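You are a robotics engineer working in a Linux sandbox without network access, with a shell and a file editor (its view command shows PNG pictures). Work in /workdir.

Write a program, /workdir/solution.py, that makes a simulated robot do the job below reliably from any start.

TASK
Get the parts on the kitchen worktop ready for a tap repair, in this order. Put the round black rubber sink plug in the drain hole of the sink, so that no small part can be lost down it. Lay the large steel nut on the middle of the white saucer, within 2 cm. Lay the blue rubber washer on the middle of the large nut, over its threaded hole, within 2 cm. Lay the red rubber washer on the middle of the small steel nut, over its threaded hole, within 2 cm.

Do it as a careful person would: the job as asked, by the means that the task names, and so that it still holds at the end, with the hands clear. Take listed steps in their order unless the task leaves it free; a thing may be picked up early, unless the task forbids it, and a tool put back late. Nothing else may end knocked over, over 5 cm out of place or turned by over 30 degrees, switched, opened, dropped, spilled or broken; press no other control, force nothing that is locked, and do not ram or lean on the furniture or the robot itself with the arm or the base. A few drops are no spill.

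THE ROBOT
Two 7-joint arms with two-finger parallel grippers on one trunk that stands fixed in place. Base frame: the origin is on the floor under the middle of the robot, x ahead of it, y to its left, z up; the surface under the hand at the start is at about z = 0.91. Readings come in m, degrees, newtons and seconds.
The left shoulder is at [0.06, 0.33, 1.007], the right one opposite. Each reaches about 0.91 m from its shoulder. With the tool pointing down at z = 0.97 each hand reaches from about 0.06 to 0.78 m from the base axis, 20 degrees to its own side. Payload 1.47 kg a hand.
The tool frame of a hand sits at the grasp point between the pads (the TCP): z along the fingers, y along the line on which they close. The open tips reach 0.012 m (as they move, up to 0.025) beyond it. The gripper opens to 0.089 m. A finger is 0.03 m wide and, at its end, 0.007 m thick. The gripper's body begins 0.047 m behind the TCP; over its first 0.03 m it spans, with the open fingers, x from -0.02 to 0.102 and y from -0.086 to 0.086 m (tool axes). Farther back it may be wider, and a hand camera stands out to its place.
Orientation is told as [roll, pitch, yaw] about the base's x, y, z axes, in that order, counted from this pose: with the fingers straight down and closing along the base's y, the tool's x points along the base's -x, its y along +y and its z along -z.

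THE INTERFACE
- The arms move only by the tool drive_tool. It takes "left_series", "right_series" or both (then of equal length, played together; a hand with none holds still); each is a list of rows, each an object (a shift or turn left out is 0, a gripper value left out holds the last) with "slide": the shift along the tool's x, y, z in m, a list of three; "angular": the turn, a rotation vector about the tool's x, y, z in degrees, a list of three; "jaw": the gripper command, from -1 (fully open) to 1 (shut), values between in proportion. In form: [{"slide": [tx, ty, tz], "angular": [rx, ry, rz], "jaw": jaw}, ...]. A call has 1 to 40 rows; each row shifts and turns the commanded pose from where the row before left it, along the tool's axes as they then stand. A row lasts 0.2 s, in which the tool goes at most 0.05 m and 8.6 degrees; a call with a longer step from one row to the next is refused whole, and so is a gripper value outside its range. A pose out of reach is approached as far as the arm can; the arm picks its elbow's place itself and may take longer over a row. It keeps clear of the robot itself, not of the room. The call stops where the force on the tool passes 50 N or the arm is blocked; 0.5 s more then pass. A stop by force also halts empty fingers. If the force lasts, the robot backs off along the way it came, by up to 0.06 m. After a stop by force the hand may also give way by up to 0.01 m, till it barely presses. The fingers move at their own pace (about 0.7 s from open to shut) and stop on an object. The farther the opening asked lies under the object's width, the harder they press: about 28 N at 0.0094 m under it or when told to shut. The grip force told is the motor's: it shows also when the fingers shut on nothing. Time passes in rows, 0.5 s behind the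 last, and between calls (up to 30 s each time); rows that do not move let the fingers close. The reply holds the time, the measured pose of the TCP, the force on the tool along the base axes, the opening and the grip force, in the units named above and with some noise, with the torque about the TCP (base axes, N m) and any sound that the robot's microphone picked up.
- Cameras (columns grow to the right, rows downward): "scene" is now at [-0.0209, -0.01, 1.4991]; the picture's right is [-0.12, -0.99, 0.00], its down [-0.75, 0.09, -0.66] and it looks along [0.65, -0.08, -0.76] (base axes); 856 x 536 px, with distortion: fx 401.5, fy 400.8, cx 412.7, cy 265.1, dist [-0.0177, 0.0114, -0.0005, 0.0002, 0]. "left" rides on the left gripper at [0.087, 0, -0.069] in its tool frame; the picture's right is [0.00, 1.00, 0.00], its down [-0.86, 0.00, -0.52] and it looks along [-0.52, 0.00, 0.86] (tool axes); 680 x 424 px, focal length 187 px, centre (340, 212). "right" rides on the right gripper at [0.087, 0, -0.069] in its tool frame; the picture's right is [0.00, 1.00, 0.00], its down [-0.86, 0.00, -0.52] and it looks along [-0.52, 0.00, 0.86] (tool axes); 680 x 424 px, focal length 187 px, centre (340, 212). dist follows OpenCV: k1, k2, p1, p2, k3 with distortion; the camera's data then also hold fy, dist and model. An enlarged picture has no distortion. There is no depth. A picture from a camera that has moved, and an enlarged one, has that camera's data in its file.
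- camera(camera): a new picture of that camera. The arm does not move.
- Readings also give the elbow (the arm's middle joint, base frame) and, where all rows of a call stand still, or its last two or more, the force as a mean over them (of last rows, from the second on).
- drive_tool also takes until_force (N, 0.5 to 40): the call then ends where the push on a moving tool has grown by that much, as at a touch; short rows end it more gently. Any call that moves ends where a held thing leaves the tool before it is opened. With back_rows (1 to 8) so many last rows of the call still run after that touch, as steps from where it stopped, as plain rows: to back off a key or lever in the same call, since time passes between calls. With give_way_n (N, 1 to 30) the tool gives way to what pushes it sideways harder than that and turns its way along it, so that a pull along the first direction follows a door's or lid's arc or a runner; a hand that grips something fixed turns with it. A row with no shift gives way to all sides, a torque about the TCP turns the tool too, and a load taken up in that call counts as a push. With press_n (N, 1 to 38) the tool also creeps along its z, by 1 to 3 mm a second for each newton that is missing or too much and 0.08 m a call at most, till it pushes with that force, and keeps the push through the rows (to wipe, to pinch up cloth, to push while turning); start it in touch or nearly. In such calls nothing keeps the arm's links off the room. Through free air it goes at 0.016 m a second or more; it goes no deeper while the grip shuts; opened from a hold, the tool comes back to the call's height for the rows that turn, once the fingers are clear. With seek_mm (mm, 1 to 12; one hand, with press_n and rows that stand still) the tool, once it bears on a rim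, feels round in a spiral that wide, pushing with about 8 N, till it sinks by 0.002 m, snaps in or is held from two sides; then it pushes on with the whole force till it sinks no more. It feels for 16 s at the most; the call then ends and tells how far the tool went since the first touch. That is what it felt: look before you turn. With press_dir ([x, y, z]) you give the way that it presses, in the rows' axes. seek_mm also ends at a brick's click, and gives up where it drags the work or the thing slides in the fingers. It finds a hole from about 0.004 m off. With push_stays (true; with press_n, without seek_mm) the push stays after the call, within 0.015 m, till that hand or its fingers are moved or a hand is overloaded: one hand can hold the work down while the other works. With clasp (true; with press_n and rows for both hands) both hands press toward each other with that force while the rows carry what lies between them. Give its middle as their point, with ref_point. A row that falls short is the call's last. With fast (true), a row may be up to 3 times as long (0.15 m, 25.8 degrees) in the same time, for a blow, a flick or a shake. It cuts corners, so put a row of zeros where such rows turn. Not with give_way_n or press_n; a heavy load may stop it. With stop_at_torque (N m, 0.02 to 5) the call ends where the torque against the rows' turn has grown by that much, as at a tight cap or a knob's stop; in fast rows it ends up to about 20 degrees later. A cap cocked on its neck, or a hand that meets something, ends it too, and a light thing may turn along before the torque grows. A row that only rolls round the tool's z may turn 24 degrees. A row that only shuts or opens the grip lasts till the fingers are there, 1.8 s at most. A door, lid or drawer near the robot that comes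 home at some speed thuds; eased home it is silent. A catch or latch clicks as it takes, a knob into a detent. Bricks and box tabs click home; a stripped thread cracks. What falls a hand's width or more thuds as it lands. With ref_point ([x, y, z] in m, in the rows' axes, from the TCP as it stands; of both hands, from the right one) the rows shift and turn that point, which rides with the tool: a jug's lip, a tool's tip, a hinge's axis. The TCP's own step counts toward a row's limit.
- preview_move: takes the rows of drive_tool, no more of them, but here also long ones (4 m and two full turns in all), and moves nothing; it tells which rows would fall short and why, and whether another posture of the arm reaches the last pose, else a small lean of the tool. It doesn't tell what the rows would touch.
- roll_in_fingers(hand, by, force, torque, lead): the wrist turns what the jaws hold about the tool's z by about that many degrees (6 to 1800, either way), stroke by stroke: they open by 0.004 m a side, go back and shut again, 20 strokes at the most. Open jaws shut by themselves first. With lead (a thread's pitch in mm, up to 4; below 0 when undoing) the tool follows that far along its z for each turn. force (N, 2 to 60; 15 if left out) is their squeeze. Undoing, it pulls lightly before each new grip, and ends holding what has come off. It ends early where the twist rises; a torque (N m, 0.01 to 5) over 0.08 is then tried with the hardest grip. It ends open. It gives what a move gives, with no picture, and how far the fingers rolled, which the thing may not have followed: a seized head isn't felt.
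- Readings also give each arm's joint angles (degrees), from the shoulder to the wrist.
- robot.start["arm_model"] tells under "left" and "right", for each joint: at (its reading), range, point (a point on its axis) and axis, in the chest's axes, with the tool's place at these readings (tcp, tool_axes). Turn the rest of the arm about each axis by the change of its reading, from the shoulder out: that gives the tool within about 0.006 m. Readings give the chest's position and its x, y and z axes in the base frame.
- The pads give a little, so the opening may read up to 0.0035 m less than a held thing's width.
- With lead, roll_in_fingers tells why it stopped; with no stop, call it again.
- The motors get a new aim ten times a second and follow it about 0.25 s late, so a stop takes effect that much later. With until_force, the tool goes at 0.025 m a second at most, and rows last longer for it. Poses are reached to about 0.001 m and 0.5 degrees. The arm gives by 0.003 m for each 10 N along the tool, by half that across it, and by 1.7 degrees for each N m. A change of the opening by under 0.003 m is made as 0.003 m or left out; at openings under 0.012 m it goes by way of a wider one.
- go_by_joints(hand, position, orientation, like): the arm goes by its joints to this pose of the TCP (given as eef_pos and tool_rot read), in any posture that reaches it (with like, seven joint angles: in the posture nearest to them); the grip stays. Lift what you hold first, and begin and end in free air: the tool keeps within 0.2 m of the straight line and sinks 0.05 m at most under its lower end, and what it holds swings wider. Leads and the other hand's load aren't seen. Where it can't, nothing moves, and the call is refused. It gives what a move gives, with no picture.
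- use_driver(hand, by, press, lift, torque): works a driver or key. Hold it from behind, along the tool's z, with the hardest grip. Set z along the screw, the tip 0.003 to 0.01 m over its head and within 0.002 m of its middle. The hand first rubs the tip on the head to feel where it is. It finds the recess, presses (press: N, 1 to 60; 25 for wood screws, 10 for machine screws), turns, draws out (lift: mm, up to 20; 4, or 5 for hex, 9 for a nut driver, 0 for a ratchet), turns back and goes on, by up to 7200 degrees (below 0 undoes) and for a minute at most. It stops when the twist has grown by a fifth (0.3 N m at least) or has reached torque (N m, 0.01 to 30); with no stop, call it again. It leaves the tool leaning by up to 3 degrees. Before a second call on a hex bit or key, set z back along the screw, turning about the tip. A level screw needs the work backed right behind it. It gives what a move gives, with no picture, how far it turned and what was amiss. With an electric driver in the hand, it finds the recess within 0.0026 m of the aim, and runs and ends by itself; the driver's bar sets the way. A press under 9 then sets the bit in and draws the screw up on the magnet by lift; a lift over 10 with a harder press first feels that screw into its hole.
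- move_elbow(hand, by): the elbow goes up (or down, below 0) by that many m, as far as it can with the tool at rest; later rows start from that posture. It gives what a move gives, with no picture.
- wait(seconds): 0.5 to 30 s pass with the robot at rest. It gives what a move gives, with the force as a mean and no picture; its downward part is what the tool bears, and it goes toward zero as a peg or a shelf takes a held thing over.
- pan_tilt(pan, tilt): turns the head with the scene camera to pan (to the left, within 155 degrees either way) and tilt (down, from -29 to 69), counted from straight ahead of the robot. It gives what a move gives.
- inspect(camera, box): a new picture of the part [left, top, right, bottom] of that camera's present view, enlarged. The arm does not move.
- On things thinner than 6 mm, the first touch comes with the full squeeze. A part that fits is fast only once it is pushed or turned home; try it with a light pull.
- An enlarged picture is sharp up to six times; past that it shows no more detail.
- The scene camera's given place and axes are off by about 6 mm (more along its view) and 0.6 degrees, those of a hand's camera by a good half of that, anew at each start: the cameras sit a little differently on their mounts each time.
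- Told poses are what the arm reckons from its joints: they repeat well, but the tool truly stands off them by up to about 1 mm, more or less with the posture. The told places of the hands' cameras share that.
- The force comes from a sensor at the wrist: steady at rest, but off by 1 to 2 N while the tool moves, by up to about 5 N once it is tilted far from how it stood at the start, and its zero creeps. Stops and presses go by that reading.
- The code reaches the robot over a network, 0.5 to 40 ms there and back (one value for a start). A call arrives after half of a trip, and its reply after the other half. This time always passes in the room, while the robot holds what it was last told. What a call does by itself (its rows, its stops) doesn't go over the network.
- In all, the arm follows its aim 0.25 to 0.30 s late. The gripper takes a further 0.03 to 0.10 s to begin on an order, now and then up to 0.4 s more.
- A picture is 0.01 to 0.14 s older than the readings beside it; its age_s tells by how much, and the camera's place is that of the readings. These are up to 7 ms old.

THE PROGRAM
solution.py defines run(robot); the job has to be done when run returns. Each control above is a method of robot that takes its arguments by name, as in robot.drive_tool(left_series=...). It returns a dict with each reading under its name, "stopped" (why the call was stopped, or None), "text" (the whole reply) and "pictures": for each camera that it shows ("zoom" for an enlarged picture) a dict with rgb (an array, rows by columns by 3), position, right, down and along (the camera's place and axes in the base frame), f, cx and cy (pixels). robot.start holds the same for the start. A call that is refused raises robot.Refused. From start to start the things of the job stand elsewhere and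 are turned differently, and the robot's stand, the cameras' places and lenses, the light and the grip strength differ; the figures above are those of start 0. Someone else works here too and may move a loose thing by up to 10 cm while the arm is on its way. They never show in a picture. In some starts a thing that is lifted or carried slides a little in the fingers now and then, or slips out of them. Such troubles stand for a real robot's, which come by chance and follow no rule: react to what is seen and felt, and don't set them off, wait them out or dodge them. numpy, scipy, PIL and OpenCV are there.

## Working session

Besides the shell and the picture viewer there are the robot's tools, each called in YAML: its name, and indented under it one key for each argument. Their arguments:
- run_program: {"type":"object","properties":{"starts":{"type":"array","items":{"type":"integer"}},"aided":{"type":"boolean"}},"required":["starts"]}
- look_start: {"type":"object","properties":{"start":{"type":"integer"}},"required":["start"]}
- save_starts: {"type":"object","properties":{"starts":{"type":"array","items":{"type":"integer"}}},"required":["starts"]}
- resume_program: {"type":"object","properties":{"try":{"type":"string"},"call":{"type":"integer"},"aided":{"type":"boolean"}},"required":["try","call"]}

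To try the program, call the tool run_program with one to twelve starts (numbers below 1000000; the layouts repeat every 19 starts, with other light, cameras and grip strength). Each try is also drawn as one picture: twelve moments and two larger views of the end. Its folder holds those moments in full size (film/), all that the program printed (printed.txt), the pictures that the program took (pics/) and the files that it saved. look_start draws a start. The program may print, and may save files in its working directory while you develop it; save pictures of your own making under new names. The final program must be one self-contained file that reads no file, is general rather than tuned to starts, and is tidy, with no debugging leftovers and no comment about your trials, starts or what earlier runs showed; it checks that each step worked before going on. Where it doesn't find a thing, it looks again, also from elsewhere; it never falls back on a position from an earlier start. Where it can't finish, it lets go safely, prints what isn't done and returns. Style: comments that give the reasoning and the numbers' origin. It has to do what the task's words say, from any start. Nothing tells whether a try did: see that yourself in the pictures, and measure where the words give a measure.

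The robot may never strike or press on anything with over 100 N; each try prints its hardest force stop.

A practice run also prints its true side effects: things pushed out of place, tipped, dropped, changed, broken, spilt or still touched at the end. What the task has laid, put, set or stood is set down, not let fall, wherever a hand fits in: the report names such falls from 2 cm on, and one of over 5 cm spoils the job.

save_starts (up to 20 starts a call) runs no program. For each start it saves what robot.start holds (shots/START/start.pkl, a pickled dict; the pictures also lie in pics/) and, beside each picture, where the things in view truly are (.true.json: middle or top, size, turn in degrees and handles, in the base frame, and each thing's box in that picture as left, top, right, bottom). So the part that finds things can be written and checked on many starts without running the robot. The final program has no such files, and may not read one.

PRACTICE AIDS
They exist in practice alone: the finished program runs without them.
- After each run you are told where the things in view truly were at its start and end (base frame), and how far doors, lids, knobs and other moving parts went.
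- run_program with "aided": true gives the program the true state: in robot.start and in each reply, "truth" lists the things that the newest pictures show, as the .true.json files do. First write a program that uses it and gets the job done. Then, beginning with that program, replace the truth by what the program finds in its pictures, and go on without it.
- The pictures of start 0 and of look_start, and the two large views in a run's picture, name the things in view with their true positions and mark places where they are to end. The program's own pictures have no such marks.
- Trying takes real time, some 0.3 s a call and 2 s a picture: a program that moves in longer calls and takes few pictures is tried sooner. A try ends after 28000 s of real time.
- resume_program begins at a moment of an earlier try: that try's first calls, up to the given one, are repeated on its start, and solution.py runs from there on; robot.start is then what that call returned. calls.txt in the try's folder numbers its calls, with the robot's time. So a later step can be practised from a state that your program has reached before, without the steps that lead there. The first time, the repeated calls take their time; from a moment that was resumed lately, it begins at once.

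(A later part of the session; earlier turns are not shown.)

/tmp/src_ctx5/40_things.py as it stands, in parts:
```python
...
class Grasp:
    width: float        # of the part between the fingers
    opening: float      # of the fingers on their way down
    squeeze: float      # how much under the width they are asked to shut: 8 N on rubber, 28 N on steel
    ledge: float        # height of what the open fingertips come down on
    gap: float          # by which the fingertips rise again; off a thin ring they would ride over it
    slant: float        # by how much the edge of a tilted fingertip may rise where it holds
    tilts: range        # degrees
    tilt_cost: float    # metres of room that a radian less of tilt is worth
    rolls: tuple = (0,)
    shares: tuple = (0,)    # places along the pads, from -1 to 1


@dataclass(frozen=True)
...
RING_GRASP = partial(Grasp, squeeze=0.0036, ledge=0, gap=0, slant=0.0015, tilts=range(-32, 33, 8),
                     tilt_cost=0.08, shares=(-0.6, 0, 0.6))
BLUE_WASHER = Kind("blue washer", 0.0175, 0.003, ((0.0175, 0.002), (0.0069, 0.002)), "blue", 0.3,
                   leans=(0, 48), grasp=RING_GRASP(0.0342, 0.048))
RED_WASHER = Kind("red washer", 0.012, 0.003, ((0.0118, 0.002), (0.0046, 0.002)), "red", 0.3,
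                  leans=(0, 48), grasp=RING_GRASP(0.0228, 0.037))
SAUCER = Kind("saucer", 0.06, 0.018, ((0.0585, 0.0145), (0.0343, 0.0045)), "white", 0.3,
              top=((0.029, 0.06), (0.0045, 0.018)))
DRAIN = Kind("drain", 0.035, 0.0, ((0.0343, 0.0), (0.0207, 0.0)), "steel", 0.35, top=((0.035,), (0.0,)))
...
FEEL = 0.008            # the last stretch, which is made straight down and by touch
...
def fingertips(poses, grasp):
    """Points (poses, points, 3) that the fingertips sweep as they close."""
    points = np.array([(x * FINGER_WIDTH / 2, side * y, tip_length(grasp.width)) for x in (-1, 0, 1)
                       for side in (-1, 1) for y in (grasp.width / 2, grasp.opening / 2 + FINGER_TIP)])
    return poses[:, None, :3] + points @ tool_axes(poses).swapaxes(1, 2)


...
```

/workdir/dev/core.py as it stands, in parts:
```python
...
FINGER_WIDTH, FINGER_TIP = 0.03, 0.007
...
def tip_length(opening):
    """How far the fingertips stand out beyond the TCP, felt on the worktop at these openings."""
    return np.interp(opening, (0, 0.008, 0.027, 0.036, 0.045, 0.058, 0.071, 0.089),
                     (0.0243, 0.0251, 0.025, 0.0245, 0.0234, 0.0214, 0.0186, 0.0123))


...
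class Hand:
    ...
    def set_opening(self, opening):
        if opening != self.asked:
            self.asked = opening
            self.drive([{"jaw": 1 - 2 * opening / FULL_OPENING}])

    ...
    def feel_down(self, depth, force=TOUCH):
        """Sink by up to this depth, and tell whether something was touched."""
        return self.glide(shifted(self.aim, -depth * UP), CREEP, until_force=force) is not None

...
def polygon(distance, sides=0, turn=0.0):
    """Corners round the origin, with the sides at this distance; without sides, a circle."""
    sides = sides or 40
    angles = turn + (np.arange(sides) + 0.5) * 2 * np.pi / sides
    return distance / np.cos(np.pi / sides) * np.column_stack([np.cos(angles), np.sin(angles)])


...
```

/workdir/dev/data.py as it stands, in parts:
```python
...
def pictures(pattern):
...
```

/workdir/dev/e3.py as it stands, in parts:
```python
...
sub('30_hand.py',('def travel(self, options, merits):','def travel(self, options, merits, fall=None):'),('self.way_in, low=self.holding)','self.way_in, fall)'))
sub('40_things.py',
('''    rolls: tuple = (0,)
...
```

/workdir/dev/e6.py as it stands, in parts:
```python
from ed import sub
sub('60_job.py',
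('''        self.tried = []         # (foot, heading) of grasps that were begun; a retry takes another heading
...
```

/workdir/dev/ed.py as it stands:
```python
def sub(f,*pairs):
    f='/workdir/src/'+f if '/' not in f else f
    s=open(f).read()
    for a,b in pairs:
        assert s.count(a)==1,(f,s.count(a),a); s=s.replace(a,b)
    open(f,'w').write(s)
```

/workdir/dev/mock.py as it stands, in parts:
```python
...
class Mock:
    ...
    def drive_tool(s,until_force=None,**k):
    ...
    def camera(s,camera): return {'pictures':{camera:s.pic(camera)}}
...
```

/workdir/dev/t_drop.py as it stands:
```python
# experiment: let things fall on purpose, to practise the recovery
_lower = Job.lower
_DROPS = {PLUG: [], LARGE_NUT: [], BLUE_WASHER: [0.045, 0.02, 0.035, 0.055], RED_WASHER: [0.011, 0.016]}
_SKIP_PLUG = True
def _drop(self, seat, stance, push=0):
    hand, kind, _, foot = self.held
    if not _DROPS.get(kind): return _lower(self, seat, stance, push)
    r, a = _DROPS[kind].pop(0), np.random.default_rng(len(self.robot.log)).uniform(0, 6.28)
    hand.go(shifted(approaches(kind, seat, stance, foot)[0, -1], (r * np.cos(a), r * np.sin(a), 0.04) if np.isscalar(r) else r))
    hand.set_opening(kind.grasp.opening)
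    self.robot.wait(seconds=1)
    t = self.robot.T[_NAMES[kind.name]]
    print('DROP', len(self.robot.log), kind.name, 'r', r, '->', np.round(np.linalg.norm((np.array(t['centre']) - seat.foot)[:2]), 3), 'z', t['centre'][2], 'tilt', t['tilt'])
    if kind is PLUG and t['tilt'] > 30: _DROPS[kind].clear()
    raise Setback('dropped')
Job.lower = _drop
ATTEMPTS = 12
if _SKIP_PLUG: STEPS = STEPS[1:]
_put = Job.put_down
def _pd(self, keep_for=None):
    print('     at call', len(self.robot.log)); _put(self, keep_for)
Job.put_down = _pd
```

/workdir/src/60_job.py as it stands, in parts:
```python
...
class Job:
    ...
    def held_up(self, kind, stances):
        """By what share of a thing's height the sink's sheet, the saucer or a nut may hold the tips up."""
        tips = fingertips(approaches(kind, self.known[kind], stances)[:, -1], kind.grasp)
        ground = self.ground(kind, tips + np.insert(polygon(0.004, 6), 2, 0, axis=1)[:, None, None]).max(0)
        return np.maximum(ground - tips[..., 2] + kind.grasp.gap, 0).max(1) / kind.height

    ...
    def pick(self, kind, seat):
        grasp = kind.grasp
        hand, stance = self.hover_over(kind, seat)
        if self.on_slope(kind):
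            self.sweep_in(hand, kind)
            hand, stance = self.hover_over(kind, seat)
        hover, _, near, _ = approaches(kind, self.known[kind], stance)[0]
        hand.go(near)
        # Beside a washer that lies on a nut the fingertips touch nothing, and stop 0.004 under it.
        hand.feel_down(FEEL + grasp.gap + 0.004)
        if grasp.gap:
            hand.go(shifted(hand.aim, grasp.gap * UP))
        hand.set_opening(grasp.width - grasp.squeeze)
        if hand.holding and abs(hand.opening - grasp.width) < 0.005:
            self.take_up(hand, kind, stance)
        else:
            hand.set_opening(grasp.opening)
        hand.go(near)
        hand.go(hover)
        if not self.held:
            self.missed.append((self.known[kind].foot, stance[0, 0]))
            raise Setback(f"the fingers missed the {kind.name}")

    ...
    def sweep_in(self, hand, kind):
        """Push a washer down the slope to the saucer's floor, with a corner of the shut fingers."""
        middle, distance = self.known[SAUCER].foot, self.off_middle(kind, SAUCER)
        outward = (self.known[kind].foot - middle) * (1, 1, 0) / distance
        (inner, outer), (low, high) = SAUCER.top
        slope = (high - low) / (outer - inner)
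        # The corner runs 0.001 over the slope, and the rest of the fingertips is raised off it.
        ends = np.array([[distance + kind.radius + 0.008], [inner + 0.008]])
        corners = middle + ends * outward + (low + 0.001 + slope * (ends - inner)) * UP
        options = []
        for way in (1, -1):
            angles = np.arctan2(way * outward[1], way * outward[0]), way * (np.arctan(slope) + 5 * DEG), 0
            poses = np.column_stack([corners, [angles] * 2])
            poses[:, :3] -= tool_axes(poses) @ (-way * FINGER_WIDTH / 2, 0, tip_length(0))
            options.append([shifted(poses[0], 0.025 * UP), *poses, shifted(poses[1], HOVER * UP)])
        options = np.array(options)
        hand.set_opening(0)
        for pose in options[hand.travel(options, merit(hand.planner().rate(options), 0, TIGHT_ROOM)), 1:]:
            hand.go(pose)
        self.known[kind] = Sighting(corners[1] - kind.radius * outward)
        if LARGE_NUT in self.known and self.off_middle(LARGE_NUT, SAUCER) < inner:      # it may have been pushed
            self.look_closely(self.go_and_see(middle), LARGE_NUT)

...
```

```bash
cd /workdir/dev && head -40 ../runs/023_start17/wash.txt; python3 g.py 019 022 | tail -50
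```

```text
A roll 0.29 [-0.4 -1.1 -4.1] 0.036 16.3 tilt 1
B roll 0.29 [ 0.8  0.9 -3.5] 0.036 17.1 tilt 0
C roll 0.29 [ 0.2  0.2 -0.1] 0.036 18.6 tilt 0
D roll 0.29 [ 1.4  0.7 -2.7] 0.036 12.4 tilt 1
E roll 0.29 [-1.4  1.4 -4.5] 0.036 11.2 tilt 1
A roll 0.50 [-0.4  0.3 -2.6] 0.036 18.7 tilt 1
B roll 0.50 [ 0.8  1.9 -3.8] 0.036 17.0 tilt 1
C roll 0.50 [ 0.2 -0.1  0.2] 0.036 16.4 tilt 1
D roll 0.50 [-1.8  0.3 -4.2] 0.036 10.7 tilt 1
E roll 0.50 [-1.3  0.7 -4.7] 0.036 12.5 tilt 0
A roll 0.41 [-0.4 -0.2 -2.8] 0.0347 17.9 tilt 1
B roll 0.41 [ 1.3  0.7 -3.1] 0.0344 15.6 tilt 0
C roll 0.41 [-0.1  0.1 -2.5] 0.0344 13.2 tilt 0
D roll 0.41 [-0.6  1.3 -3.3] 0.0344 7.7 tilt 2
E roll 0.41 [-0.7  1.9 -4.5] 0.0344 4.2 tilt 0
A roll 0.39 [ 0.9  0.7 -3.6] 0.0353 18.5 tilt 1
B roll 0.39 [-1.3  1.3 -4.5] 0.0353 16.3 tilt 1
C roll 0.39 [-0.6  0.9 -2.4] 0.0347 16.0 tilt 0
D roll 0.39 [ 0.1  1.2 -2.8] 0.0344 5.9 tilt 1
E roll 0.39 [-1.2  1.8 -4.2] 0.0344 8.2 tilt 1
A roll 0.48 [-0.5  0.4 -2.5] 0.0344 15.0 tilt 0
B roll 0.48 [-1.2  0.5 -4.7] 0.0344 13.3 tilt 0
C roll 0.48 [-0.4 -0.  -2.4] 0.0344 13.7 tilt 0
D roll 0.48 [-1.   0.5 -3.1] 0.034 7.9 tilt 1
E roll 0.48 [-0.2  1.2 -3.8] 0.034 5.0 tilt 1
A roll -0.54 [-1.3 -0.9 -4.3] 0.0356 16.7 tilt 1
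B roll -0.54 [-1.2 -0.9 -4.6] 0.0353 15.8 tilt 1
C roll -0.54 [-0.4 -0.2 -2.4] 0.0353 16.1 tilt 1
D roll -0.54 [ 0.5 -1.3 -2.5] 0.0347 10.6 tilt 0
E roll -0.54 [-1.3 -1.4 -4.7] 0.0347 7.6 tilt 1
A roll 0.54 [-0.5  0.4 -2.9] 0.0353 16.5 tilt 0
B roll 0.54 [-0.   1.5 -3.8] 0.0353 16.5 tilt 1
C roll 0.54 [ 0.2 -0.1 -0.1] 0.0353 16.7 tilt 0
D roll 0.54 [-0.5  0.2 -2.7] 0.0347 8.4 tilt 0
E roll 0.54 [ 0.5  1.8 -4.2] 0.0347 7.7 tilt 1
A roll -0.48 [-0.6 -1.9 -3.8] 0.036 16.6 tilt 1
B roll -0.48 [-0.5 -1.3 -4.2] 0.0356 18.2 tilt 2
C roll -0.48 [-0.1 -0.  -0.4] 0.0356 18.7 tilt 0
D roll -0.48 [-0.4 -1.6 -3.8] 0.0356 9.9 tilt 0
E roll -0.48 [-1.1 -1.  -4.5] 0.0356 10.7 tilt 1
019_start209 94 blu tilt,roll [-0.3 -0.2] [-0.1 -0.3] F [-0.9 -0.4 -3.8] M [-0.103  0.002  0.01 ] w 0.0361 G 13.1 
019_start219 81 blu tilt,roll [-0.1 -0. ] [ 0. -0.] F [-0.2  0.1 -2.5] M [ 0.01 -0.06  0.  ] w 0.036 G 16.3 
019_start219 103 red tilt,roll [-0.1 -0.1] [ 0.  -0.1] F [-0.8  0.1 -2.4] M [ 0.073 -0.001 -0.01 ] w 0.0231 G 11.3 
019_start220 130 blu tilt,roll [-0.1 -0. ] [ 0. -0.] F [-0.4 -0.6 -2.6] M [-0.032 -0.065  0.   ] w 0.0356 G 12.8 
019_start220 152 red tilt,roll [0.1 0.2] [ 0. -0.] F [-0.1  0.6 -3. ] M [-0.014 -0.084 -0.01 ] w 0.0241 G 13.1 
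019_start221 113 blu tilt,roll [-0.2  0.1] [0.1 0.2] F [ 0.2  0.3 -3.4] M [0.068 0.018 0.   ] w 0.034 G 13.2 
019_start221 126 blu tilt,roll [-0.1  0.1] [ 0. -0.] F [-1.8 -0.1 -3.9] M [-0.001 -0.058  0.   ] w 0.0359 G 18.5 
019_start221 148 red tilt,roll [ 0.1 -0.1] [ 0.1 -0. ] F [-0.3 -0.2 -2.7] M [ 0.04 -0.    0.03] w 0.0239 G 18.1 
019_start222 95 blu tilt,roll [0.1 0.1] [0.  0.1] F [-0.7 -0.  -2.7] M [-0.01 -0.03 -0.01] w 0.036 G 16.3 
019_start222 117 red tilt,roll [0.1 0. ] [0.2 0.1] F [-0.4  0.4 -2.4] M [0.014 0.014 0.   ] w 0.0235 G 13.6 
019_start223 80 blu tilt,roll [ 0.  -0.1] [ 0. -0.] F [-0.4 -1.3 -3. ] M [ 0.059 -0.026  0.01 ] w 0.0304 G 0.6 MISS
019_start223 95 blu tilt,roll [ 0. -0.] [ 0. -0.] F [-0.9  0.4 -2.6] M [ 0.01 -0.02 -0.01] w 0.0355 G 13.2 
019_start223 117 red tilt,roll [-0.2 -0.2] [-0.1 -0. ] F [-0.2 -1.4 -3.2] M [ 0.12  0.01 -0.04] w 0.0232 G 11.7 
019_start224 72 blu tilt,roll [-0.1 -0.1] [ 0. -0.] F [-0.1 -1.6 -3. ] M [ 0.141 -0.042 -0.01 ] w 0.0309 G 1.2 MISS
019_start224 89 blu tilt,roll [0.  0.1] [ 0. -0.] F [-1.  -0.5 -4. ] M [ 0.021 -0.078 -0.01 ] w 0.0348 G 13.3 
019_start224 116 red tilt,roll [-0.2  0.1] [-0.1 -0. ] F [-0.6 -0.1 -2.4] M [-0.05 -0.    0.01] w 0.024 G 16.3 
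022_start230 57 blu tilt,roll [ 0. -0.] [ 0.1 -0. ] F [-0.5  0.7 -2.3] M [-0.003  0.051 -0.01 ] w 0.0361 G 16.5 
022_start235 71 blu tilt,roll [-0.   0.1] [ 0. -0.] F [-1.3  0.1 -4.6] M [-0.016 -0.097 -0.01 ] w 0.0345 G 10.7 
```

```bash
cd /workdir && cat > solution.py <<'EOF'
import numpy as np
def run(robot):
    def show(tag, r):
        t=[t for t in robot.camera(camera='right').get('truth') or [] if 'trap' in t['name']]
        print(tag, r['right_eef_pos'], r['right_width'], r['right_grip_force'], r['right_force'], [(x['centre'],x['tilt']) for x in t])
    show('start', robot.start)
    jaw=lambda w: robot.drive_tool(right_series=[{'jaw':1-2*w/0.089}])
    show('A', jaw(0.0306))
    show('A', robot.wait(seconds=1))
EOF
```

```text
(no output)
```

resume_program:
  try: "019_start223"
  call: 79
  aided: true

```text
start 223: the program ran to its end; ended at 134 s after 5 calls; force stops 0; side effects: none; picture: runs/024_start223/film.png
truly, at the start (base frame, m): sink plug middle [0.511, -0.094, 0.925], turned 31.0 degrees; sink outlet top [0.525, 0.345, 0.767], turned -90.0 degrees; m sixteen nut middle [0.276, -0.333, 0.916], turned -53.0 degrees; saucer middle [0.53, -0.371, 0.919], turned 63.0 degrees; trap washer middle [0.38, -0.26, 0.911], turned -66.0 degrees; hose washer middle [0.279, -0.296, 0.911], turned 77.0 degrees; m ten nut middle [0.524, -0.216, 0.914], turned -62.0 degrees; tap lever middle [0.623, 0.026, 1.064], turned to -0.0 degrees (shut 0.0, open 28.0); dish cloth middle [0.608, 0.105, 0.997], its own corners [[0.633, 0.07, 0.944], [0.598, 0.156, 0.957], [0.579, 0.151, 0.958], [0.611, 0.064, 0.945]], 20% lying open; key tag middle [0.32, -0.439, 0.911], turned 0.0 degrees; dishwasher start key middle [0.248, -0.315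, 0.815], slid to -0.0 (shut 0.0, open 0.003); kettle plug middle [0.829, -0.078, 1.075], turned -90.0 degrees
truly, at the end (base frame, m): sink plug middle [0.524, 0.343, 0.78], turned 67.0 degrees; sink outlet top [0.525, 0.345, 0.767], turned -90.0 degrees; m sixteen nut middle [0.53, -0.371, 0.921], turned -126.0 degrees; saucer middle [0.53, -0.371, 0.919], turned 63.0 degrees; trap washer middle [0.339, -0.228, 0.911], turned -59.0 degrees; hose washer middle [0.279, -0.296, 0.911], turned 77.0 degrees; m ten nut middle [0.524, -0.216, 0.914], turned -62.0 degrees; dishwasher start key middle [0.248, -0.315, 0.815], slid to -0.0 (shut 0.0, open 0.003); key tag middle [0.32, -0.439, 0.911], turned 0.0 degrees; sponge middle [0.582, 0.6, 0.926]; kettle cord middle [0.747, -0.266, 0.945]; tap lever middle [0.623, 0.026, 1.064], turned to -0.0 degrees (shut 0.0, open 28.0); dish cloth middle [0.608, 0.105, 0.997], its own corners [[0.633, 0.07, 0.944], [0.598, 0.156, 0.957], [0.579, 0.151, 0.958], [0.611, 0.064, 0.945]], 20% lying open; dishwasher door middle [0.275, -0.214, 0.511], turned to 0.0 degrees (shut 0.0, open 89.0); washing-up liquid bottle middle [0.715, 0.6, 1.04], turned -48.0 degrees
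truly, parts that move: tap lever turns from 0 (shut) to 28 (open) degrees: -0 at the start, -0 to -0 on the way, -0 at the end; dishwasher start key slides from 0 (shut) to 3 (open) mm: -0 at the start, -0 to -0 on the way, -0 at the end; cutlery drawer slides from 0 (shut) to 420 (open) mm: 0 at the start, 0 to 0 on the way, 0 at the end; kettle switch turns from 0 (shut) to 14 (open) degrees: 0 at the start, 0 to 0 on the way, 0 at the end; dishwasher door turns from 0 (shut) to 89 (open) degrees: 0 at the start, 0 to 0 on the way, 0 at the end
start [0.3814, -0.2599, 0.9332] 0.0475 0.2 [-0.4, 0.0, 0.5] [([0.339, -0.228, 0.911], 0)]
A [0.3817, -0.2593, 0.9347] 0.0304 0.4 [-0.6, 1.4, 2.8] [([0.339, -0.228, 0.911], 0)]
A [0.3817, -0.2593, 0.9347] 0.0307 0.3 [-0.8, 1.3, 2.7] [([0.339, -0.228, 0.911], 0)]
```

resume_program:
  try: "019_start224"
  call: 71
  aided: true

```text
start 224: the program ran to its end; ended at 123 s after 5 calls; force stops 0; side effects: none; picture: runs/025_start224/film.png
truly, at the start (base frame, m): sink plug middle [0.697, -0.124, 0.925], turned -14.0 degrees; sink outlet top [0.575, 0.345, 0.767], turned -90.0 degrees; m sixteen nut middle [0.604, -0.207, 0.916], turned 68.0 degrees; saucer middle [0.437, -0.241, 0.919], turned 121.0 degrees; trap washer middle [0.403, -0.349, 0.911], turned -45.0 degrees; hose washer middle [0.303, -0.329, 0.911], turned -52.0 degrees; m ten nut middle [0.396, -0.568, 0.914], turned -5.0 degrees; key tag middle [0.37, -0.498, 0.911], turned 0.0 degrees; dishwasher rinse key middle [0.298, -0.226, 0.835], slid to -0.0 (shut 0.0, open 0.003); dishwasher start key middle [0.298, -0.315, 0.815], slid to -0.0 (shut 0.0, open 0.003); dishwasher quick key middle [0.298, -0.188, 0.835], slid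 to -0.0 (shut 0.0, open 0.003); dishwasher eco key middle [0.298, -0.15, 0.835], slid to -0.0 (shut 0.0, open 0.003); dishwasher power key middle [0.298, -0.107, 0.835], slid to -0.0 (shut 0.0, open 0.003); tea towel middle [0.071, 0.615, 1.019], its own corners [[0.079, 0.648, 0.643], [0.067, 0.59, 0.647], [0.031, 0.6, 1.242], [0.073, 0.649, 1.228]], 4% lying open; sponge middle [0.632, 0.6, 0.926]
truly, at the end (base frame, m): sink plug middle [0.576, 0.346, 0.78], turned 2.0 degrees; sink outlet top [0.575, 0.345, 0.767], turned -90.0 degrees; m sixteen nut middle [0.436, -0.241, 0.921], turned 54.0 degrees; saucer middle [0.437, -0.241, 0.919], turned 121.0 degrees; trap washer middle [0.321, -0.369, 0.911], turned -46.0 degrees; hose washer middle [0.303, -0.329, 0.911], turned -52.0 degrees; m ten nut middle [0.396, -0.568, 0.914], turned -5.0 degrees; key tag middle [0.37, -0.498, 0.911], turned 0.0 degrees; dishwasher start key middle [0.298, -0.315, 0.815], slid to -0.0 (shut 0.0, open 0.003); dishwasher rinse key middle [0.298, -0.226, 0.835], slid to -0.0 (shut 0.0, open 0.003); dishwasher quick key middle [0.298, -0.188, 0.835], slid to -0.0 (shut 0.0, open 0.003); tea towel middle [0.071, 0.615, 1.019], its own corners [[0.079, 0.648, 0.643], [0.067, 0.59, 0.647], [0.031, 0.6, 1.242], [0.073, 0.649, 1.228]], 4% lying open; dishwasher eco key middle [0.298, -0.15, 0.835], slid to -0.0 (shut 0.0, open 0.003); dishwasher power key middle [0.298, -0.107, 0.835], slid to -0.0 (shut 0.0, open 0.003); kettle cord middle [0.797, -0.266, 0.945]; kettle base middle [0.71, -0.635, 0.921], turned -78.0 degrees
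truly, parts that move: dishwasher rinse key slides from 0 (shut) to 3 (open) mm: -0 at the start, -0 to -0 on the way, -0 at the end; dishwasher start key slides from 0 (shut) to 3 (open) mm: -0 at the start, -0 to -0 on the way, -0 at the end; dishwasher quick key slides from 0 (shut) to 3 (open) mm: -0 at the start, -0 to -0 on the way, -0 at the end; dishwasher eco key slides from 0 (shut) to 3 (open) mm: -0 at the start, -0 to -0 on the way, -0 at the end; dishwasher power key slides from 0 (shut) to 3 (open) mm: -0 at the start, -0 to -0 on the way, -0 at the end; cutlery drawer slides from 0 (shut) to 420 (open) mm: 0 at the start, 0 to 0 on the way, 0 at the end; tap lever turns from 0 (shut) to 28 (open) degrees: -0 at the start, -0 to -0 on the way, -0 at the end
start [0.4041, -0.3478, 0.933] 0.0477 0.2 [0.0, -0.3, 0.9] [([0.321, -0.369, 0.911], 0)]
A [0.4041, -0.3475, 0.9347] 0.0309 1.2 [-1.5, 0.8, 3.4] [([0.321, -0.369, 0.911], 0)]
A [0.4041, -0.3475, 0.9347] 0.0309 1.7 [-1.5, 0.7, 3.3] [([0.321, -0.369, 0.911], 0)]
```

```bash
cd /workdir && cp -r src /tmp/src_ctx6 && cd dev && cat ed.py && python3 - <<'EOF'
from ed import sub
sub('40_things.py',
("""    shares: tuple = (0,)    # places along the pads, from -1 to 1
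""","""    shares: tuple = (0,)    # places along the pads, from -1 to 1
    narrowed: float = 0     # opening at which they feel down again, in case they have met a step
"""),
("RING_GRASP(0.0342, 0.048))","RING_GRASP(0.0342, 0.048, narrowed=0.0385))"),
("RING_GRASP(0.0228, 0.037))","RING_GRASP(0.0228, 0.037, narrowed=0.027))"),
("""              top=((0.029, 0.06), (0.0045, 0.018)))""","""              top=((0.037, 0.038, 0.06), (0.0045, 0.0088, 0.018)))      # floor, step and slope, as felt"""),
("""    points = np.array([(x * FINGER_WIDTH / 2, side * y, tip_length(grasp.width)) for x in (-1, 0, 1)
                       for side in (-1, 1) for y in (grasp.width / 2, grasp.opening / 2 + FINGER_TIP)])
""","""    outer = (grasp.narrowed or grasp.opening) / 2 + FINGER_TIP
    points = np.array([(x * FINGER_WIDTH, side * y, tip_length(grasp.width)) for side in (-1, 1)
                       for x in np.linspace(-0.5, 0.5, 9) for y in (grasp.width / 2, outer)])
"""))
sub('60_job.py',
("np.insert(polygon(0.004, 6), 2, 0, axis=1)[:, None, None]","np.insert(polygon(0.002, 6), 2, 0, axis=1)[:, None, None]"),
("""        hand.feel_down(FEEL + grasp.gap + 0.004)
        if grasp.gap:""","""        bottom = near[2] - FEEL - grasp.gap - 0.004
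        hand.feel_down(near[2] - bottom)
        if grasp.narrowed:
            hand.set_opening(grasp.narrowed)
            hand.feel_down(hand.aim[2] - bottom)
        if grasp.gap:"""),
("(inner, outer), (low, high) = SAUCER.top","(_, inner, outer), (_, low, high) = SAUCER.top"),
("[inner + 0.008]])","[inner - 0.001]])"),
)
EOF
cd /workdir && sed -i 's/^_DROPS = .*/_DROPS = {PLUG: [], LARGE_NUT: [], BLUE_WASHER: [0.045, 0.035, 0.05], RED_WASHER: [0.011, 0.016]}/' dev/t_drop.py && python3 dev/build.py log check t_drop && cd dev && OMP_NUM_THREADS=1 python3 mock.py 0 5
```

```text
def sub(f,*pairs):
    f='/workdir/src/'+f if '/' not in f else f
    s=open(f).read()
    for a,b in pairs:
        assert s.count(a)==1,(f,s.count(a),a); s=s.replace(a,b)
    open(f,'w').write(s)
== start 0 plug [ 0.039 -0.305  0.145]
The sink plug is on the drain, 0.000 m from its middle.
The large nut is on the saucer, 0.000 m from its middle.
The blue washer is on the large nut, 0.000 m from its middle.
The red washer is on the small nut, 0.000 m from its middle.
   calls 81 pics 33 robot t 135 cpu 6 min room 0.0311 (11, 'left', 1, array([-0.018, -0.321,  1.021]))
== start 5 plug [ 0.168 -0.427  0.145]
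The sink plug is on the drain, 0.000 m from its middle.
The large nut is on the saucer, 0.000 m from its middle.
The blue washer is on the large nut, 0.000 m from its middle.
The red washer is on the small nut, 0.000 m from its middle.
   calls 83 pics 31 robot t 156 cpu 6 min room 0.013 (19, 'left', 1, array([ 0.03 , -0.09 ,  1.097]))
```

run_program:
  starts: [230,235]
  aided: true

```text
start 230: the program ran to its end; ended at 633 s after 349 calls; force stops 0; side effects: none; picture: runs/026_start230/film.png
truly, at the start (base frame, m): sink outlet top [0.525, 0.345, 0.767], turned -90.0 degrees; m sixteen nut middle [0.373, -0.243, 0.916], turned 148.0 degrees; saucer middle [0.47, -0.392, 0.919], turned 152.0 degrees; trap washer middle [0.351, -0.359, 0.911], turned -56.0 degrees; hose washer middle [0.264, -0.225, 0.911], turned -105.0 degrees; m ten nut middle [0.441, -0.261, 0.914], turned 135.0 degrees; key tag middle [0.357, -0.41, 0.911], turned 0.0 degrees; tap lever middle [0.623, 0.026, 1.064], turned to -0.0 degrees (shut 0.0, open 28.0); dish cloth middle [0.608, 0.105, 0.997], its own corners [[0.633, 0.07, 0.944], [0.598, 0.156, 0.957], [0.579, 0.151, 0.958], [0.611, 0.064, 0.945]], 20% lying open; dishwasher start key middle [0.248, -0.315, 0.815], slid to -0.0 (shut 0.0, open 0.003)
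truly, at the end (base frame, m): sink outlet top [0.525, 0.345, 0.767], turned -90.0 degrees; m sixteen nut middle [0.475, -0.397, 0.921], turned 152.0 degrees; saucer middle [0.469, -0.391, 0.919], turned 150.0 degrees; trap washer middle [0.527, -0.405, 0.926], turned 27.0 degrees; hose washer middle [0.264, -0.225, 0.911], turned -105.0 degrees; m ten nut middle [0.441, -0.261, 0.914], turned 135.0 degrees; key tag middle [0.357, -0.41, 0.911], turned 0.0 degrees; tea towel middle [0.021, 0.615, 1.019], its own corners [[0.029, 0.648, 0.643], [0.017, 0.59, 0.647], [-0.019, 0.6, 1.242], [0.023, 0.649, 1.228]], 4% lying open; dishwasher start key middle [0.248, -0.315, 0.815], slid to -0.0 (shut 0.0, open 0.003); checked hand towel middle [-0.108, 0.621, 1.023], its own corners [[-0.215, 0.61, 0.655], [-0.053, 0.595, 0.656], [-0.126, 0.571, 1.222], [-0.098, 0.649, 1.219]], 5% lying open; sponge middle [0.582, 0.6, 0.926]; kettle switch middle [0.58, -0.707, 0.948], turned to 0.0 degrees (shut 0.0, open 14.0)
truly, parts that move: tap lever turns from 0 (shut) to 28 (open) degrees: -0 at the start, -0 to -0 on the way, -0 at the end; dishwasher start key slides from 0 (shut) to 3 (open) mm: -0 at the start, -0 to -0 on the way, -0 at the end; kettle switch turns from 0 (shut) to 14 (open) degrees: 0 at the start, 0 to 0 on the way, 0 at the end; cutlery drawer slides from 0 (shut) to 420 (open) mm: 0 at the start, 0 to 0 on the way, 0 at the end; dishwasher door turns from 0 (shut) to 89 (open) degrees: 0 at the start, 0 to 0 on the way, 0 at the end; kettle lid turns from 0 (shut) to 82 (open) degrees: -0 at the start, -0 to -0 on the way, -0 at the end; portion drawer slides from 0 (shut) to 420 (open) mm: 0 at the start, 0 to 0 on the way, 0 at the end; dishwasher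 rinse key slides from 0 (shut) to 3 (open) mm: -0 at the start, -0 to -0 on the way, -0 at the end
The large nut is on the saucer, 0.001 m from its middle.
DROP 64 blue washer r 0.045 -> 0.043 z 0.925 tilt 25
Setback: dropped.
     at call 64
Setback: no hand could be lined up with the blue washer.
     at call 83
DROP 116 blue washer r 0.035 -> 0.031 z 0.922 tilt 19
Setback: dropped.
     at call 116
DROP 136 blue washer r 0.05 -> 0.052 z 0.926 tilt 62
Setback: dropped.
     at call 136
Setback: the blue washer was not found.
     at call 241
Setback: the blue washer was not found.
     at call 346
     at call 346
Not done: the blue washer is not on the large nut.
Not done: the red washer is not on the small nut.
cpu 83 wall 615

start 235: the program ran to its end; ended at 823 s after 568 calls; force stops 0; side effects: washer on the floor; washer was dropped, not set down; picture: runs/026_start235/film.png
truly, at the start (base frame, m): sink plug middle [0.73, -0.151, 0.925], turned -170.0 degrees; sink outlet top [0.575, 0.295, 0.767], turned -90.0 degrees; m sixteen nut middle [0.49, -0.422, 0.916], turned 166.0 degrees; saucer middle [0.517, -0.317, 0.919], turned -166.0 degrees; trap washer middle [0.316, -0.274, 0.911], turned -55.0 degrees; hose washer middle [0.437, -0.469, 0.911], turned -67.0 degrees; m ten nut middle [0.302, -0.471, 0.914], turned -31.0 degrees; sponge middle [0.632, 0.55, 0.926]; bottle cap middle [0.765, 0.55, 1.165], turned -48.0 degrees; dishwasher rinse key middle [0.298, -0.276, 0.835], slid to -0.0 (shut 0.0, open 0.003); washing-up liquid bottle middle [0.765, 0.55, 1.04], turned -48.0 degrees; dishwasher quick key middle [0.298, -0.238, 0.835], slid to -0.0 (shut 0.0, open 0.003); dishwasher start key middle [0.298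, -0.365, 0.815], slid to -0.0 (shut 0.0, open 0.003); dishwasher eco key middle [0.298, -0.2, 0.835], slid to -0.0 (shut 0.0, open 0.003); key tag middle [0.37, -0.637, 0.911], turned 0.0 degrees; soap pump middle [0.841, 0.505, 1.125], slid to -0.0 (shut 0.0, open 0.013)
truly, at the end (base frame, m): sink plug middle [0.73, -0.151, 0.925], turned -170.0 degrees; sink outlet top [0.575, 0.295, 0.767], turned -90.0 degrees; m sixteen nut middle [0.516, -0.316, 0.921], turned 149.0 degrees; saucer middle [0.517, -0.317, 0.919], turned -166.0 degrees; trap washer middle [0.515, -0.316, 0.929], turned -113.0 degrees; m ten nut middle [0.302, -0.471, 0.914], turned -31.0 degrees; key tag middle [0.37, -0.637, 0.911], turned 0.0 degrees; dishwasher start key middle [0.298, -0.365, 0.815], slid to -0.0 (shut 0.0, open 0.003); tea towel middle [0.071, 0.565, 1.019], its own corners [[0.079, 0.598, 0.643], [0.067, 0.54, 0.647], [0.031, 0.55, 1.242], [0.073, 0.599, 1.228]], 4% lying open; dishwasher rinse key middle [0.298, -0.276, 0.835], slid to -0.0 (shut 0.0, open 0.003); dishwasher quick key middle [0.298, -0.238, 0.835], slid to -0.0 (shut 0.0, open 0.003); dishwasher eco key middle [0.298, -0.2, 0.835], slid to -0.0 (shut 0.0, open 0.003); checked hand towel middle [-0.058, 0.571, 1.023], its own corners [[-0.165, 0.56, 0.655], [-0.003, 0.545, 0.656], [-0.076, 0.521, 1.222], [-0.048, 0.599, 1.219]], 5% lying open; dishwasher power key middle [0.298, -0.157, 0.835], slid to -0.0 (shut 0.0, open 0.003); sponge middle [0.632, 0.55, 0.926]
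truly, parts that move: dishwasher rinse key slides from 0 (shut) to 3 (open) mm: -0 at the start, -0 to -0 on the way, -0 at the end; dishwasher quick key slides from 0 (shut) to 3 (open) mm: -0 at the start, -0 to -0 on the way, -0 at the end; dishwasher start key slides from 0 (shut) to 3 (open) mm: -0 at the start, -0 to -0 on the way, -0 at the end; dishwasher eco key slides from 0 (shut) to 3 (open) mm: -0 at the start, -0 to -0 on the way, -0 at the end; soap pump slides from 0 (shut) to 13 (open) mm: -0 at the start, -0 to -0 on the way, -0 at the end; dishwasher power key slides from 0 (shut) to 3 (open) mm: -0 at the start, -0 to -0 on the way, -0 at the end; cutlery drawer slides from 0 (shut) to 420 (open) mm: 0 at the start, 0 to 0 on the way, 0 at the end; tap lever turns from 0 (shut) to 28 (open) degrees: -0 at the start, -0 to -0 on the way, -0 at the end
The large nut is on the saucer, 0.001 m from its middle.
DROP 82 blue washer r 0.045 -> 0.044 z 0.924 tilt 24
Setback: dropped.
     at call 82
DROP 114 blue washer r 0.035 -> 0.033 z 0.921 tilt 17
Setback: dropped.
     at call 114
Setback: no hand could be lined up with the blue washer.
     at call 141
Setback: the large nut has left the middle of the saucer.
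     at call 162
DROP 166 blue washer r 0.05 -> 0.054 z 0.911 tilt 0
Setback: dropped.
The large nut is on the saucer, 0.001 m from its middle.
The blue washer is on the large nut, 0.001 m from its middle.
DROP 234 red washer r 0.011 -> 2.187 z 0.024 tilt 90
Setback: dropped.
     at call 234
Setback: the red washer was not found.
     at call 340
Setback: the red washer was not found.
     at call 455
Setback: the red washer was not found.
     at call 565
     at call 565
Not done: the red washer is not on the small nut.
cpu 140 wall 862
```

```bash
cd /workdir/dev && cat replay.py check.py data.py show.py state.py; ls ../runs/026_start230/pics | sed -n 95,135p | tr '\n' ' '; python3 cw.py 026_start230 60 116
```

```text
"re-run the logged queries through the present vision: replay.py RUN askew(0/1) [kindname]"
import sys,time,collections; sys.path.insert(0,'/workdir/dev')
from data import *
S=collections.defaultdict(list); askew=int(sys.argv[2]); K={}
def job_for(p):
    j=Job.__new__(Job)
    if p['run'] not in K:
        L=pickle.load(open(p['run']+'/log.pkl','rb'))['log']
        o=next(t['top'] for _,_,r in L for t in r.get('truth') or [] if t['name']=='sink outlet'); K[p['run']]=kitchen(o[:2])
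    j.kitchen=K[p['run']]; j.known={}; j.lost={k:0 for k in LOOSE} if askew else {}
    for k in (SAUCER,LARGE_NUT,SMALL_NUT):
        f=foot(p,k,'T')
        if f is not None and f[2]<.92: j.known[k]=Sighting(f)
    return j
if __name__=='__main__':
  for p in pictures(sys.argv[1]):
    for _,n,around,reach,eye,old in p['queries']:
        k=KINDS[n]
        if reach in(.012,.018) or k is DRAIN or (askew and not k.grasp) or (len(sys.argv)>3 and sys.argv[3] not in n): continue
        t=p['T'].get(NAMES[n]); j=job_for(p); p['position']=eye; t0=time.time(); s=j.sight(p,k,around,reach); dt=time.time()-t0
        tag='head' if p['cam']=='scene' else 'close' if reach<=.06 else 'wide'; S['time',tag].append([dt]*6)
        if s is None:
            if old is not None or (reach<=.03 and t and np.abs(t['centre']-around)[:2].max()<reach): print('  miss',p['id'],n,reach,'old fit',old and round(old[3],2),'tilt',t and t['tilt'])
            continue
        if t is None: print('  ?',p['id'],n,s.foot,round(s.fit,2)); continue
        e=(s.foot+s.axes[:,2]*k.height/2-t['centre'])*1000
        if np.linalg.norm(e[:2])>(25 if tag=='head' else 6) or abs(s.tilt/DEG-t['tilt'])>10: print('  OFF',p['id'],n,tag,reach,e.round(),'fit',round(s.fit,2),round(s.size,3),'lean',(s.lean[:2]/DEG).round(),'true',t['tilt'])
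        else: S[n,tag+' askew'*(t['tilt']>4)].append([np.linalg.norm(e[:2]),e[2],s.fit,s.size,abs(s.tilt/DEG-t['tilt']),old is None])
  for key in sorted(S):
    a=np.array(S[key]); print(key,len(a),'xy %.1f max %.1f | z %.1f..%.1f | fit %.2f min %.2f | size %.3f..%.3f | tilt err %.0f | new %d'%(a[:,0].mean(),a[:,0].max(),a[:,1].min(),a[:,1].max(),a[:,2].mean(),a[:,2].min(),a[:,3].min(),a[:,3].max(),a[:,4].max(),a[:,5].sum()))
# prints every sighting next to the truth (aided runs); the program itself does not use the truth
_NAMES={'sink plug':'sink plug','tipped plug':'sink plug','large nut':'m sixteen nut','small nut':'m ten nut','blue washer':'trap washer','red washer':'hose washer','saucer':'saucer','key tag':'key tag','drain':'sink outlet'}
_spot = spot
def spot(picture, kind, around, reach, *a, **k):
    s = _spot(picture, kind, around, reach, *a, **k)
    QUERIES.append((picture['call'], kind.name, np.array(around), reach, np.array(picture['position']), s and (s.foot, s.turn, s.size, s.fit, s.lean)))
    return s
import sys,glob,pickle,json,os; sys.path.insert(0,'/workdir/dev')
import numpy as np,cv2,core
from core import *
np.set_printoptions(suppress=True,linewidth=200,precision=4)
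NAMES={'sink plug':'sink plug','tipped plug':'sink plug','large nut':'m sixteen nut','small nut':'m ten nut','blue washer':'trap washer','red washer':'hose washer','saucer':'saucer','key tag':'key tag','drain':'sink outlet'}
KINDS={k.name:k for k in (*LOOSE,DRAIN,TIPPED_PLUG)}
def pictures(pattern):
    for d in sorted(glob.glob(f'/workdir/runs/{pattern}*')):
        if not os.path.exists(d+'/log.pkl'): continue
        L=pickle.load(open(d+'/log.pkl','rb')); files=[f for f in sorted(glob.glob(d+'/pics/*.png')) if '/000_' not in f]
        st={};T={};n=0;asked={'left':.089,'right':.089}
        for i,(name,args,r) in enumerate(L['log']):
            st.update(r)
            for h in HANDS:
                for row in args.get(h+'_series',[]):
                    if 'jaw' in row: asked[h]=(1-row['jaw'])/2*.089
            for t in r.get('truth') or []: T[t['name']]=t
            if i==0: continue
            for c,p in (r.get('pictures') or {}).items():
                p=dict(p); f=files[n]; n+=1
                p['rgb']=cv2.imread(f)[:,:,::-1].copy(); p['file']=f; p['id']=d.split('/')[-1][:3]+d.split('start')[-1].rjust(4,'_')+'/'+f.split('/')[-1][:3]; p['run']=d
                p['cam']=cam=args.get('camera','scene'); p['T']=dict(T); p['queries']=[q for q in L['queries'] if q[0]==i]
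                for k in('position','right','down','along'): p[k]=np.array(p[k],float)
                if cam in HANDS:
                    p['tcp']=np.array(st[cam+'_eef_pos']); p['axes']=Rotation.from_euler('xyz',st[cam+'_tool_rot'],degrees=True).as_matrix()@TOOL_AT_REST; p['w']=st[cam+'_width']; p['holding']=p['w']>asked[cam]+.0015
                yield p
def foot(p,kind,T='truth'):
    t=p[T].get(NAMES[kind.name])
    if t is None: return None
    if kind is DRAIN: return np.array(t['top'])
    return np.array([*t['centre'][:2],t['foot_top_z'][0]])
def calibrated(pattern):
    C=pickle.load(open('/workdir/dev/cal.pkl','rb'))
    for p in pictures(pattern):
        if (p['id'][:7],p['cam']) in C: p['position']=p['position']+p['axes']@C[p['id'][:7],p['cam']]
        yield p
def poly(r,sides,turn=0):
    n=sides or 32; a=turn+(np.arange(n+1)+.5)*2*np.pi/n
    return r/(np.cos(np.pi/n) if sides else 1)*np.column_stack([np.cos(a),np.sin(a)])
def kitchen(xy):
    k=Kitchen(); k.origin[:2]=xy; return k
import sys; sys.path.insert(0,'/workdir/dev')
from data import *
ids=sys.argv[3:]; cols=int(sys.argv[1]); w=int(sys.argv[2]); ims=[]
P={p['id']:p for r in sorted({i[:7] for i in ids}) for p in pictures(r[:3]+'_start'+r[3:].strip('_')) if p['id'] in ids}
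for i in ids:
    p=P[i]; im=(255*(p['rgb']/255)**0.7).astype('u1')[:,:,::-1].copy()
    for k in LOOSE:
        f=foot(p,k) if 'truth' in p else None
        if f is not None:
            u,v=project(p,f)
            if abs(u)<2000 and abs(v)<2000: cv2.putText(im,k.name[:2],(int(u),int(v)),0,0.5,(255,0,255),1)
    im=cv2.resize(im,(w,int(w*.625)),interpolation=cv2.INTER_AREA); cv2.putText(im,i,(4,14),0,0.45,(0,255,255),1); ims.append(im)
while len(ims)%cols: ims.append(ims[0]*0)
cv2.imwrite('/workdir/dev/t.png',np.vstack([np.hstack(ims[i:i+cols]) for i in range(0,len(ims),cols)]))
"a Job as it stood after a call of a logged aided run (things level, from the truth)"
import sys; sys.path.insert(0,'/workdir/dev')
from data import *
def job_at(run,call):
    L=pickle.load(open(glob.glob(f'/workdir/runs/{run}*')[0]+'/log.pkl','rb'))['log']; st={};T={}
    for _,_,r in L[:call+1]:
        st.update(r)
        for t in r.get('truth') or []: T[t['name']]=t
    class R: start={**st,'pictures':{'scene':None}}
    j=Job(R); j.kitchen=j.kitchen; j.kitchen.origin[:2]=T['sink outlet']['top'][:2]; j.kitchen.surveyed=True
    for k in (*LOOSE,DRAIN):
        f=foot({'T':T},k,'T')
        if f is not None: j.known[k]=Sighting(f,T[NAMES[k.name]].get('yaw',0)*DEG)
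    return j,T
167_zoom.json 167_zoom.png 168_zoom.json 168_zoom.png 169_zoom.json 169_zoom.png 171_scene.json 171_scene.png 172_zoom.json 172_zoom.png 173_zoom.json 173_zoom.png 175_scene.json 175_scene.png 176_zoom.json 176_zoom.png 178_scene.json 178_scene.png 179_zoom.json 179_zoom.png 180_zoom.json 180_zoom.png 182_scene.json 182_scene.png 183_zoom.json 183_zoom.png 185_zoom.json 185_zoom.png 187_zoom.json 187_zoom.png 189_zoom.json 189_zoom.png 191_zoom.json 191_zoom.png 194_zoom.json 194_zoom.png 196_zoom.json 196_zoom.png 198_zoom.json 198_zoom.png 200_zoom.json 61 10 tip [-33  32  58] [-24   0   0] w 0.0347 F [0 0 0]  W[-32  32  59]0 N[ 0  0 11]0 S[0 0]
62 jaw tip [-33  32  60] [-24   0   0] w 0.0481 F [0 0 0]  W[-31  31  15]26 N[ 0  0 11]0 S[0 0]
65 10 tip [-24  14  55] [-134   25  -14] w 0.0481 F [0 0 0]  W[-31  31  15]25 N[ 0  0 11]0 S[0 0]
87 jaw tip [-19  24  52] [44  4 25] w 0.0 F [0 0 0]  
90 10 tip [-37  35  16] [-44 -28   0] w 0.0 F [0 0 0]  W[-14  15   6]0 N[ 8 -7 11]0 S[0 0]
94 jaw tip [-103    1  180] [ 0 20  0] w 0.0483 F [0 0 0]  
104 2.5 tip [-4  6 12] [-45  16   0] w 0.0483 F [0 0 0] stop W[-15  15   6]0 N[ 7 -6 11]0 S[-1  1]
105 jaw tip [-4  6 10] [-45  16   0] w 0.0384 F [ 0 -1  0]  
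106 2.5 tip [-5  5  9] [-45  16   0] w 0.0384 F [0 0 0] stop W[-15  15   6]0 N[ 7 -7 11]0 S[-1  1]
107 jaw tip [-4  4  9] [-45  16   0] w 0.0361 F [ 0 -1  2]  W[-15  15   6]1 N[ 8 -7 11]0 S[-1  1]
108 10 tip [-4  5 17] [-45  16   0] w 0.0361 F [ 0 -1  0]  W[-15  15  14]1 N[ 8 -7 11]0 S[-1  1]
109 10 tip [-11  12  48] [-45  16   0] w 0.0361 F [0 0 0]  W[-22  23  46]1 N[ 8 -7 11]0 S[-1  1]
110  tip [-7  0 61] [-24  16   0] w 0.0361 F [0 0 0]  W[-21   5  58]1 N[ 8 -7 11]0 S[-1  1]
113 10 tip [52  3 62] [-24  16   0] w 0.0361 F [0 0 0]  W[39  9 60]1 N[ 8 -7 11]0 S[-1  1]
114 jaw tip [52  3 64] [-24  16   0] w 0.0476 F [0 0 0]  W[36  8 12]19 N[ 8 -7 11]0 S[-1  1]
```

```bash
cd /workdir/dev && python3 - <<'EOF'
from data import *
ids=[]
for p in pictures('026_start230'):
    if 136<p['call']<245 and p['cam']!='scene' or 136<p['call']<145:
        t=p['truth'].get('trap washer')
        if t: ids.append(p['id']); print(p['id'],p['call'],p['cam'],t['centre'],t['tilt'],[(q[1],q[3]) for q in p['queries']][:1])
import os; os.system('python3 show.py 3 420 '+' '.join(ids[:9]))
EOF
```

```text
026_230/164 137 scene [0.527, -0.405, 0.926] 62 [('sink plug', 0.17)]
026_230/165 138 right [0.527, -0.405, 0.926] 62 [('sink plug', 0.17)]
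026_230/166 139 scene [0.527, -0.405, 0.926] 62 [('sink plug', 0.17)]
026_230/167 140 right [0.527, -0.405, 0.926] 62 [('sink plug', 0.17)]
026_230/168 141 scene [0.527, -0.405, 0.926] 62 [('sink plug', 0.17)]
026_230/169 142 scene [0.527, -0.405, 0.926] 62 [('sink plug', 0.17)]
026_230/171 144 scene [0.527, -0.405, 0.926] 62 []
026_230/185 158 right [0.527, -0.405, 0.926] 62 [('sink plug', 0.17)]
026_230/187 160 right [0.527, -0.405, 0.926] 62 [('sink plug', 0.17)]
026_230/189 162 right [0.527, -0.405, 0.926] 62 [('sink plug', 0.17)]
026_230/191 164 right [0.527, -0.405, 0.926] 62 [('sink plug', 0.17)]
026_230/194 166 right [0.527, -0.405, 0.926] 62 [('sink plug', 0.17)]
026_230/196 168 right [0.527, -0.405, 0.926] 62 [('sink plug', 0.17)]
026_230/198 170 right [0.527, -0.405, 0.926] 62 [('sink plug', 0.17)]
026_230/200 172 right [0.527, -0.405, 0.926] 62 [('sink plug', 0.17)]
026_230/205 176 right [0.527, -0.405, 0.926] 62 [('sink plug', 0.17)]
026_230/209 180 left [0.527, -0.405, 0.926] 62 [('blue washer', 0.17)]
026_230/214 184 right [0.527, -0.405, 0.926] 62 [('blue washer', 0.17)]
026_230/216 186 right [0.527, -0.405, 0.926] 62 [('blue washer', 0.17)]
026_230/218 188 right [0.527, -0.405, 0.926] 62 [('blue washer', 0.17)]
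026_230/220 190 right [0.527, -0.405, 0.926] 62 [('blue washer', 0.17)]
026_230/225 194 right [0.527, -0.405, 0.926] 62 [('blue washer', 0.17)]
026_230/227 196 right [0.527, -0.405, 0.926] 62 [('blue washer', 0.17)]
026_230/229 198 right [0.527, -0.405, 0.926] 62 [('blue washer', 0.17)]
026_230/231 200 right [0.527, -0.405, 0.926] 62 [('blue washer', 0.17)]
026_230/234 202 right [0.527, -0.405, 0.926] 62 [('blue washer', 0.17)]
026_230/238 206 left [0.527, -0.405, 0.926] 62 [('blue washer', 0.17)]
026_230/242 210 right [0.527, -0.405, 0.926] 62 [('blue washer', 0.17)]
026_230/247 214 right [0.527, -0.405, 0.926] 62 [('blue washer', 0.17)]
026_230/251 218 right [0.527, -0.405, 0.926] 62 [('blue washer', 0.17)]
026_230/253 220 right [0.527, -0.405, 0.926] 62 [('blue washer', 0.17)]
026_230/255 222 right [0.527, -0.405, 0.926] 62 [('blue washer', 0.17)]
026_230/260 226 right [0.527, -0.405, 0.926] 62 [('blue washer', 0.17)]
026_230/262 228 right [0.527, -0.405, 0.926] 62 [('blue washer', 0.17)]
026_230/264 230 right [0.527, -0.405, 0.926] 62 [('blue washer', 0.17)]
026_230/271 236 left [0.527, -0.405, 0.926] 62 [('blue washer', 0.17)]
026_230/275 240 left [0.527, -0.405, 0.926] 62 [('blue washer', 0.17)]
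```

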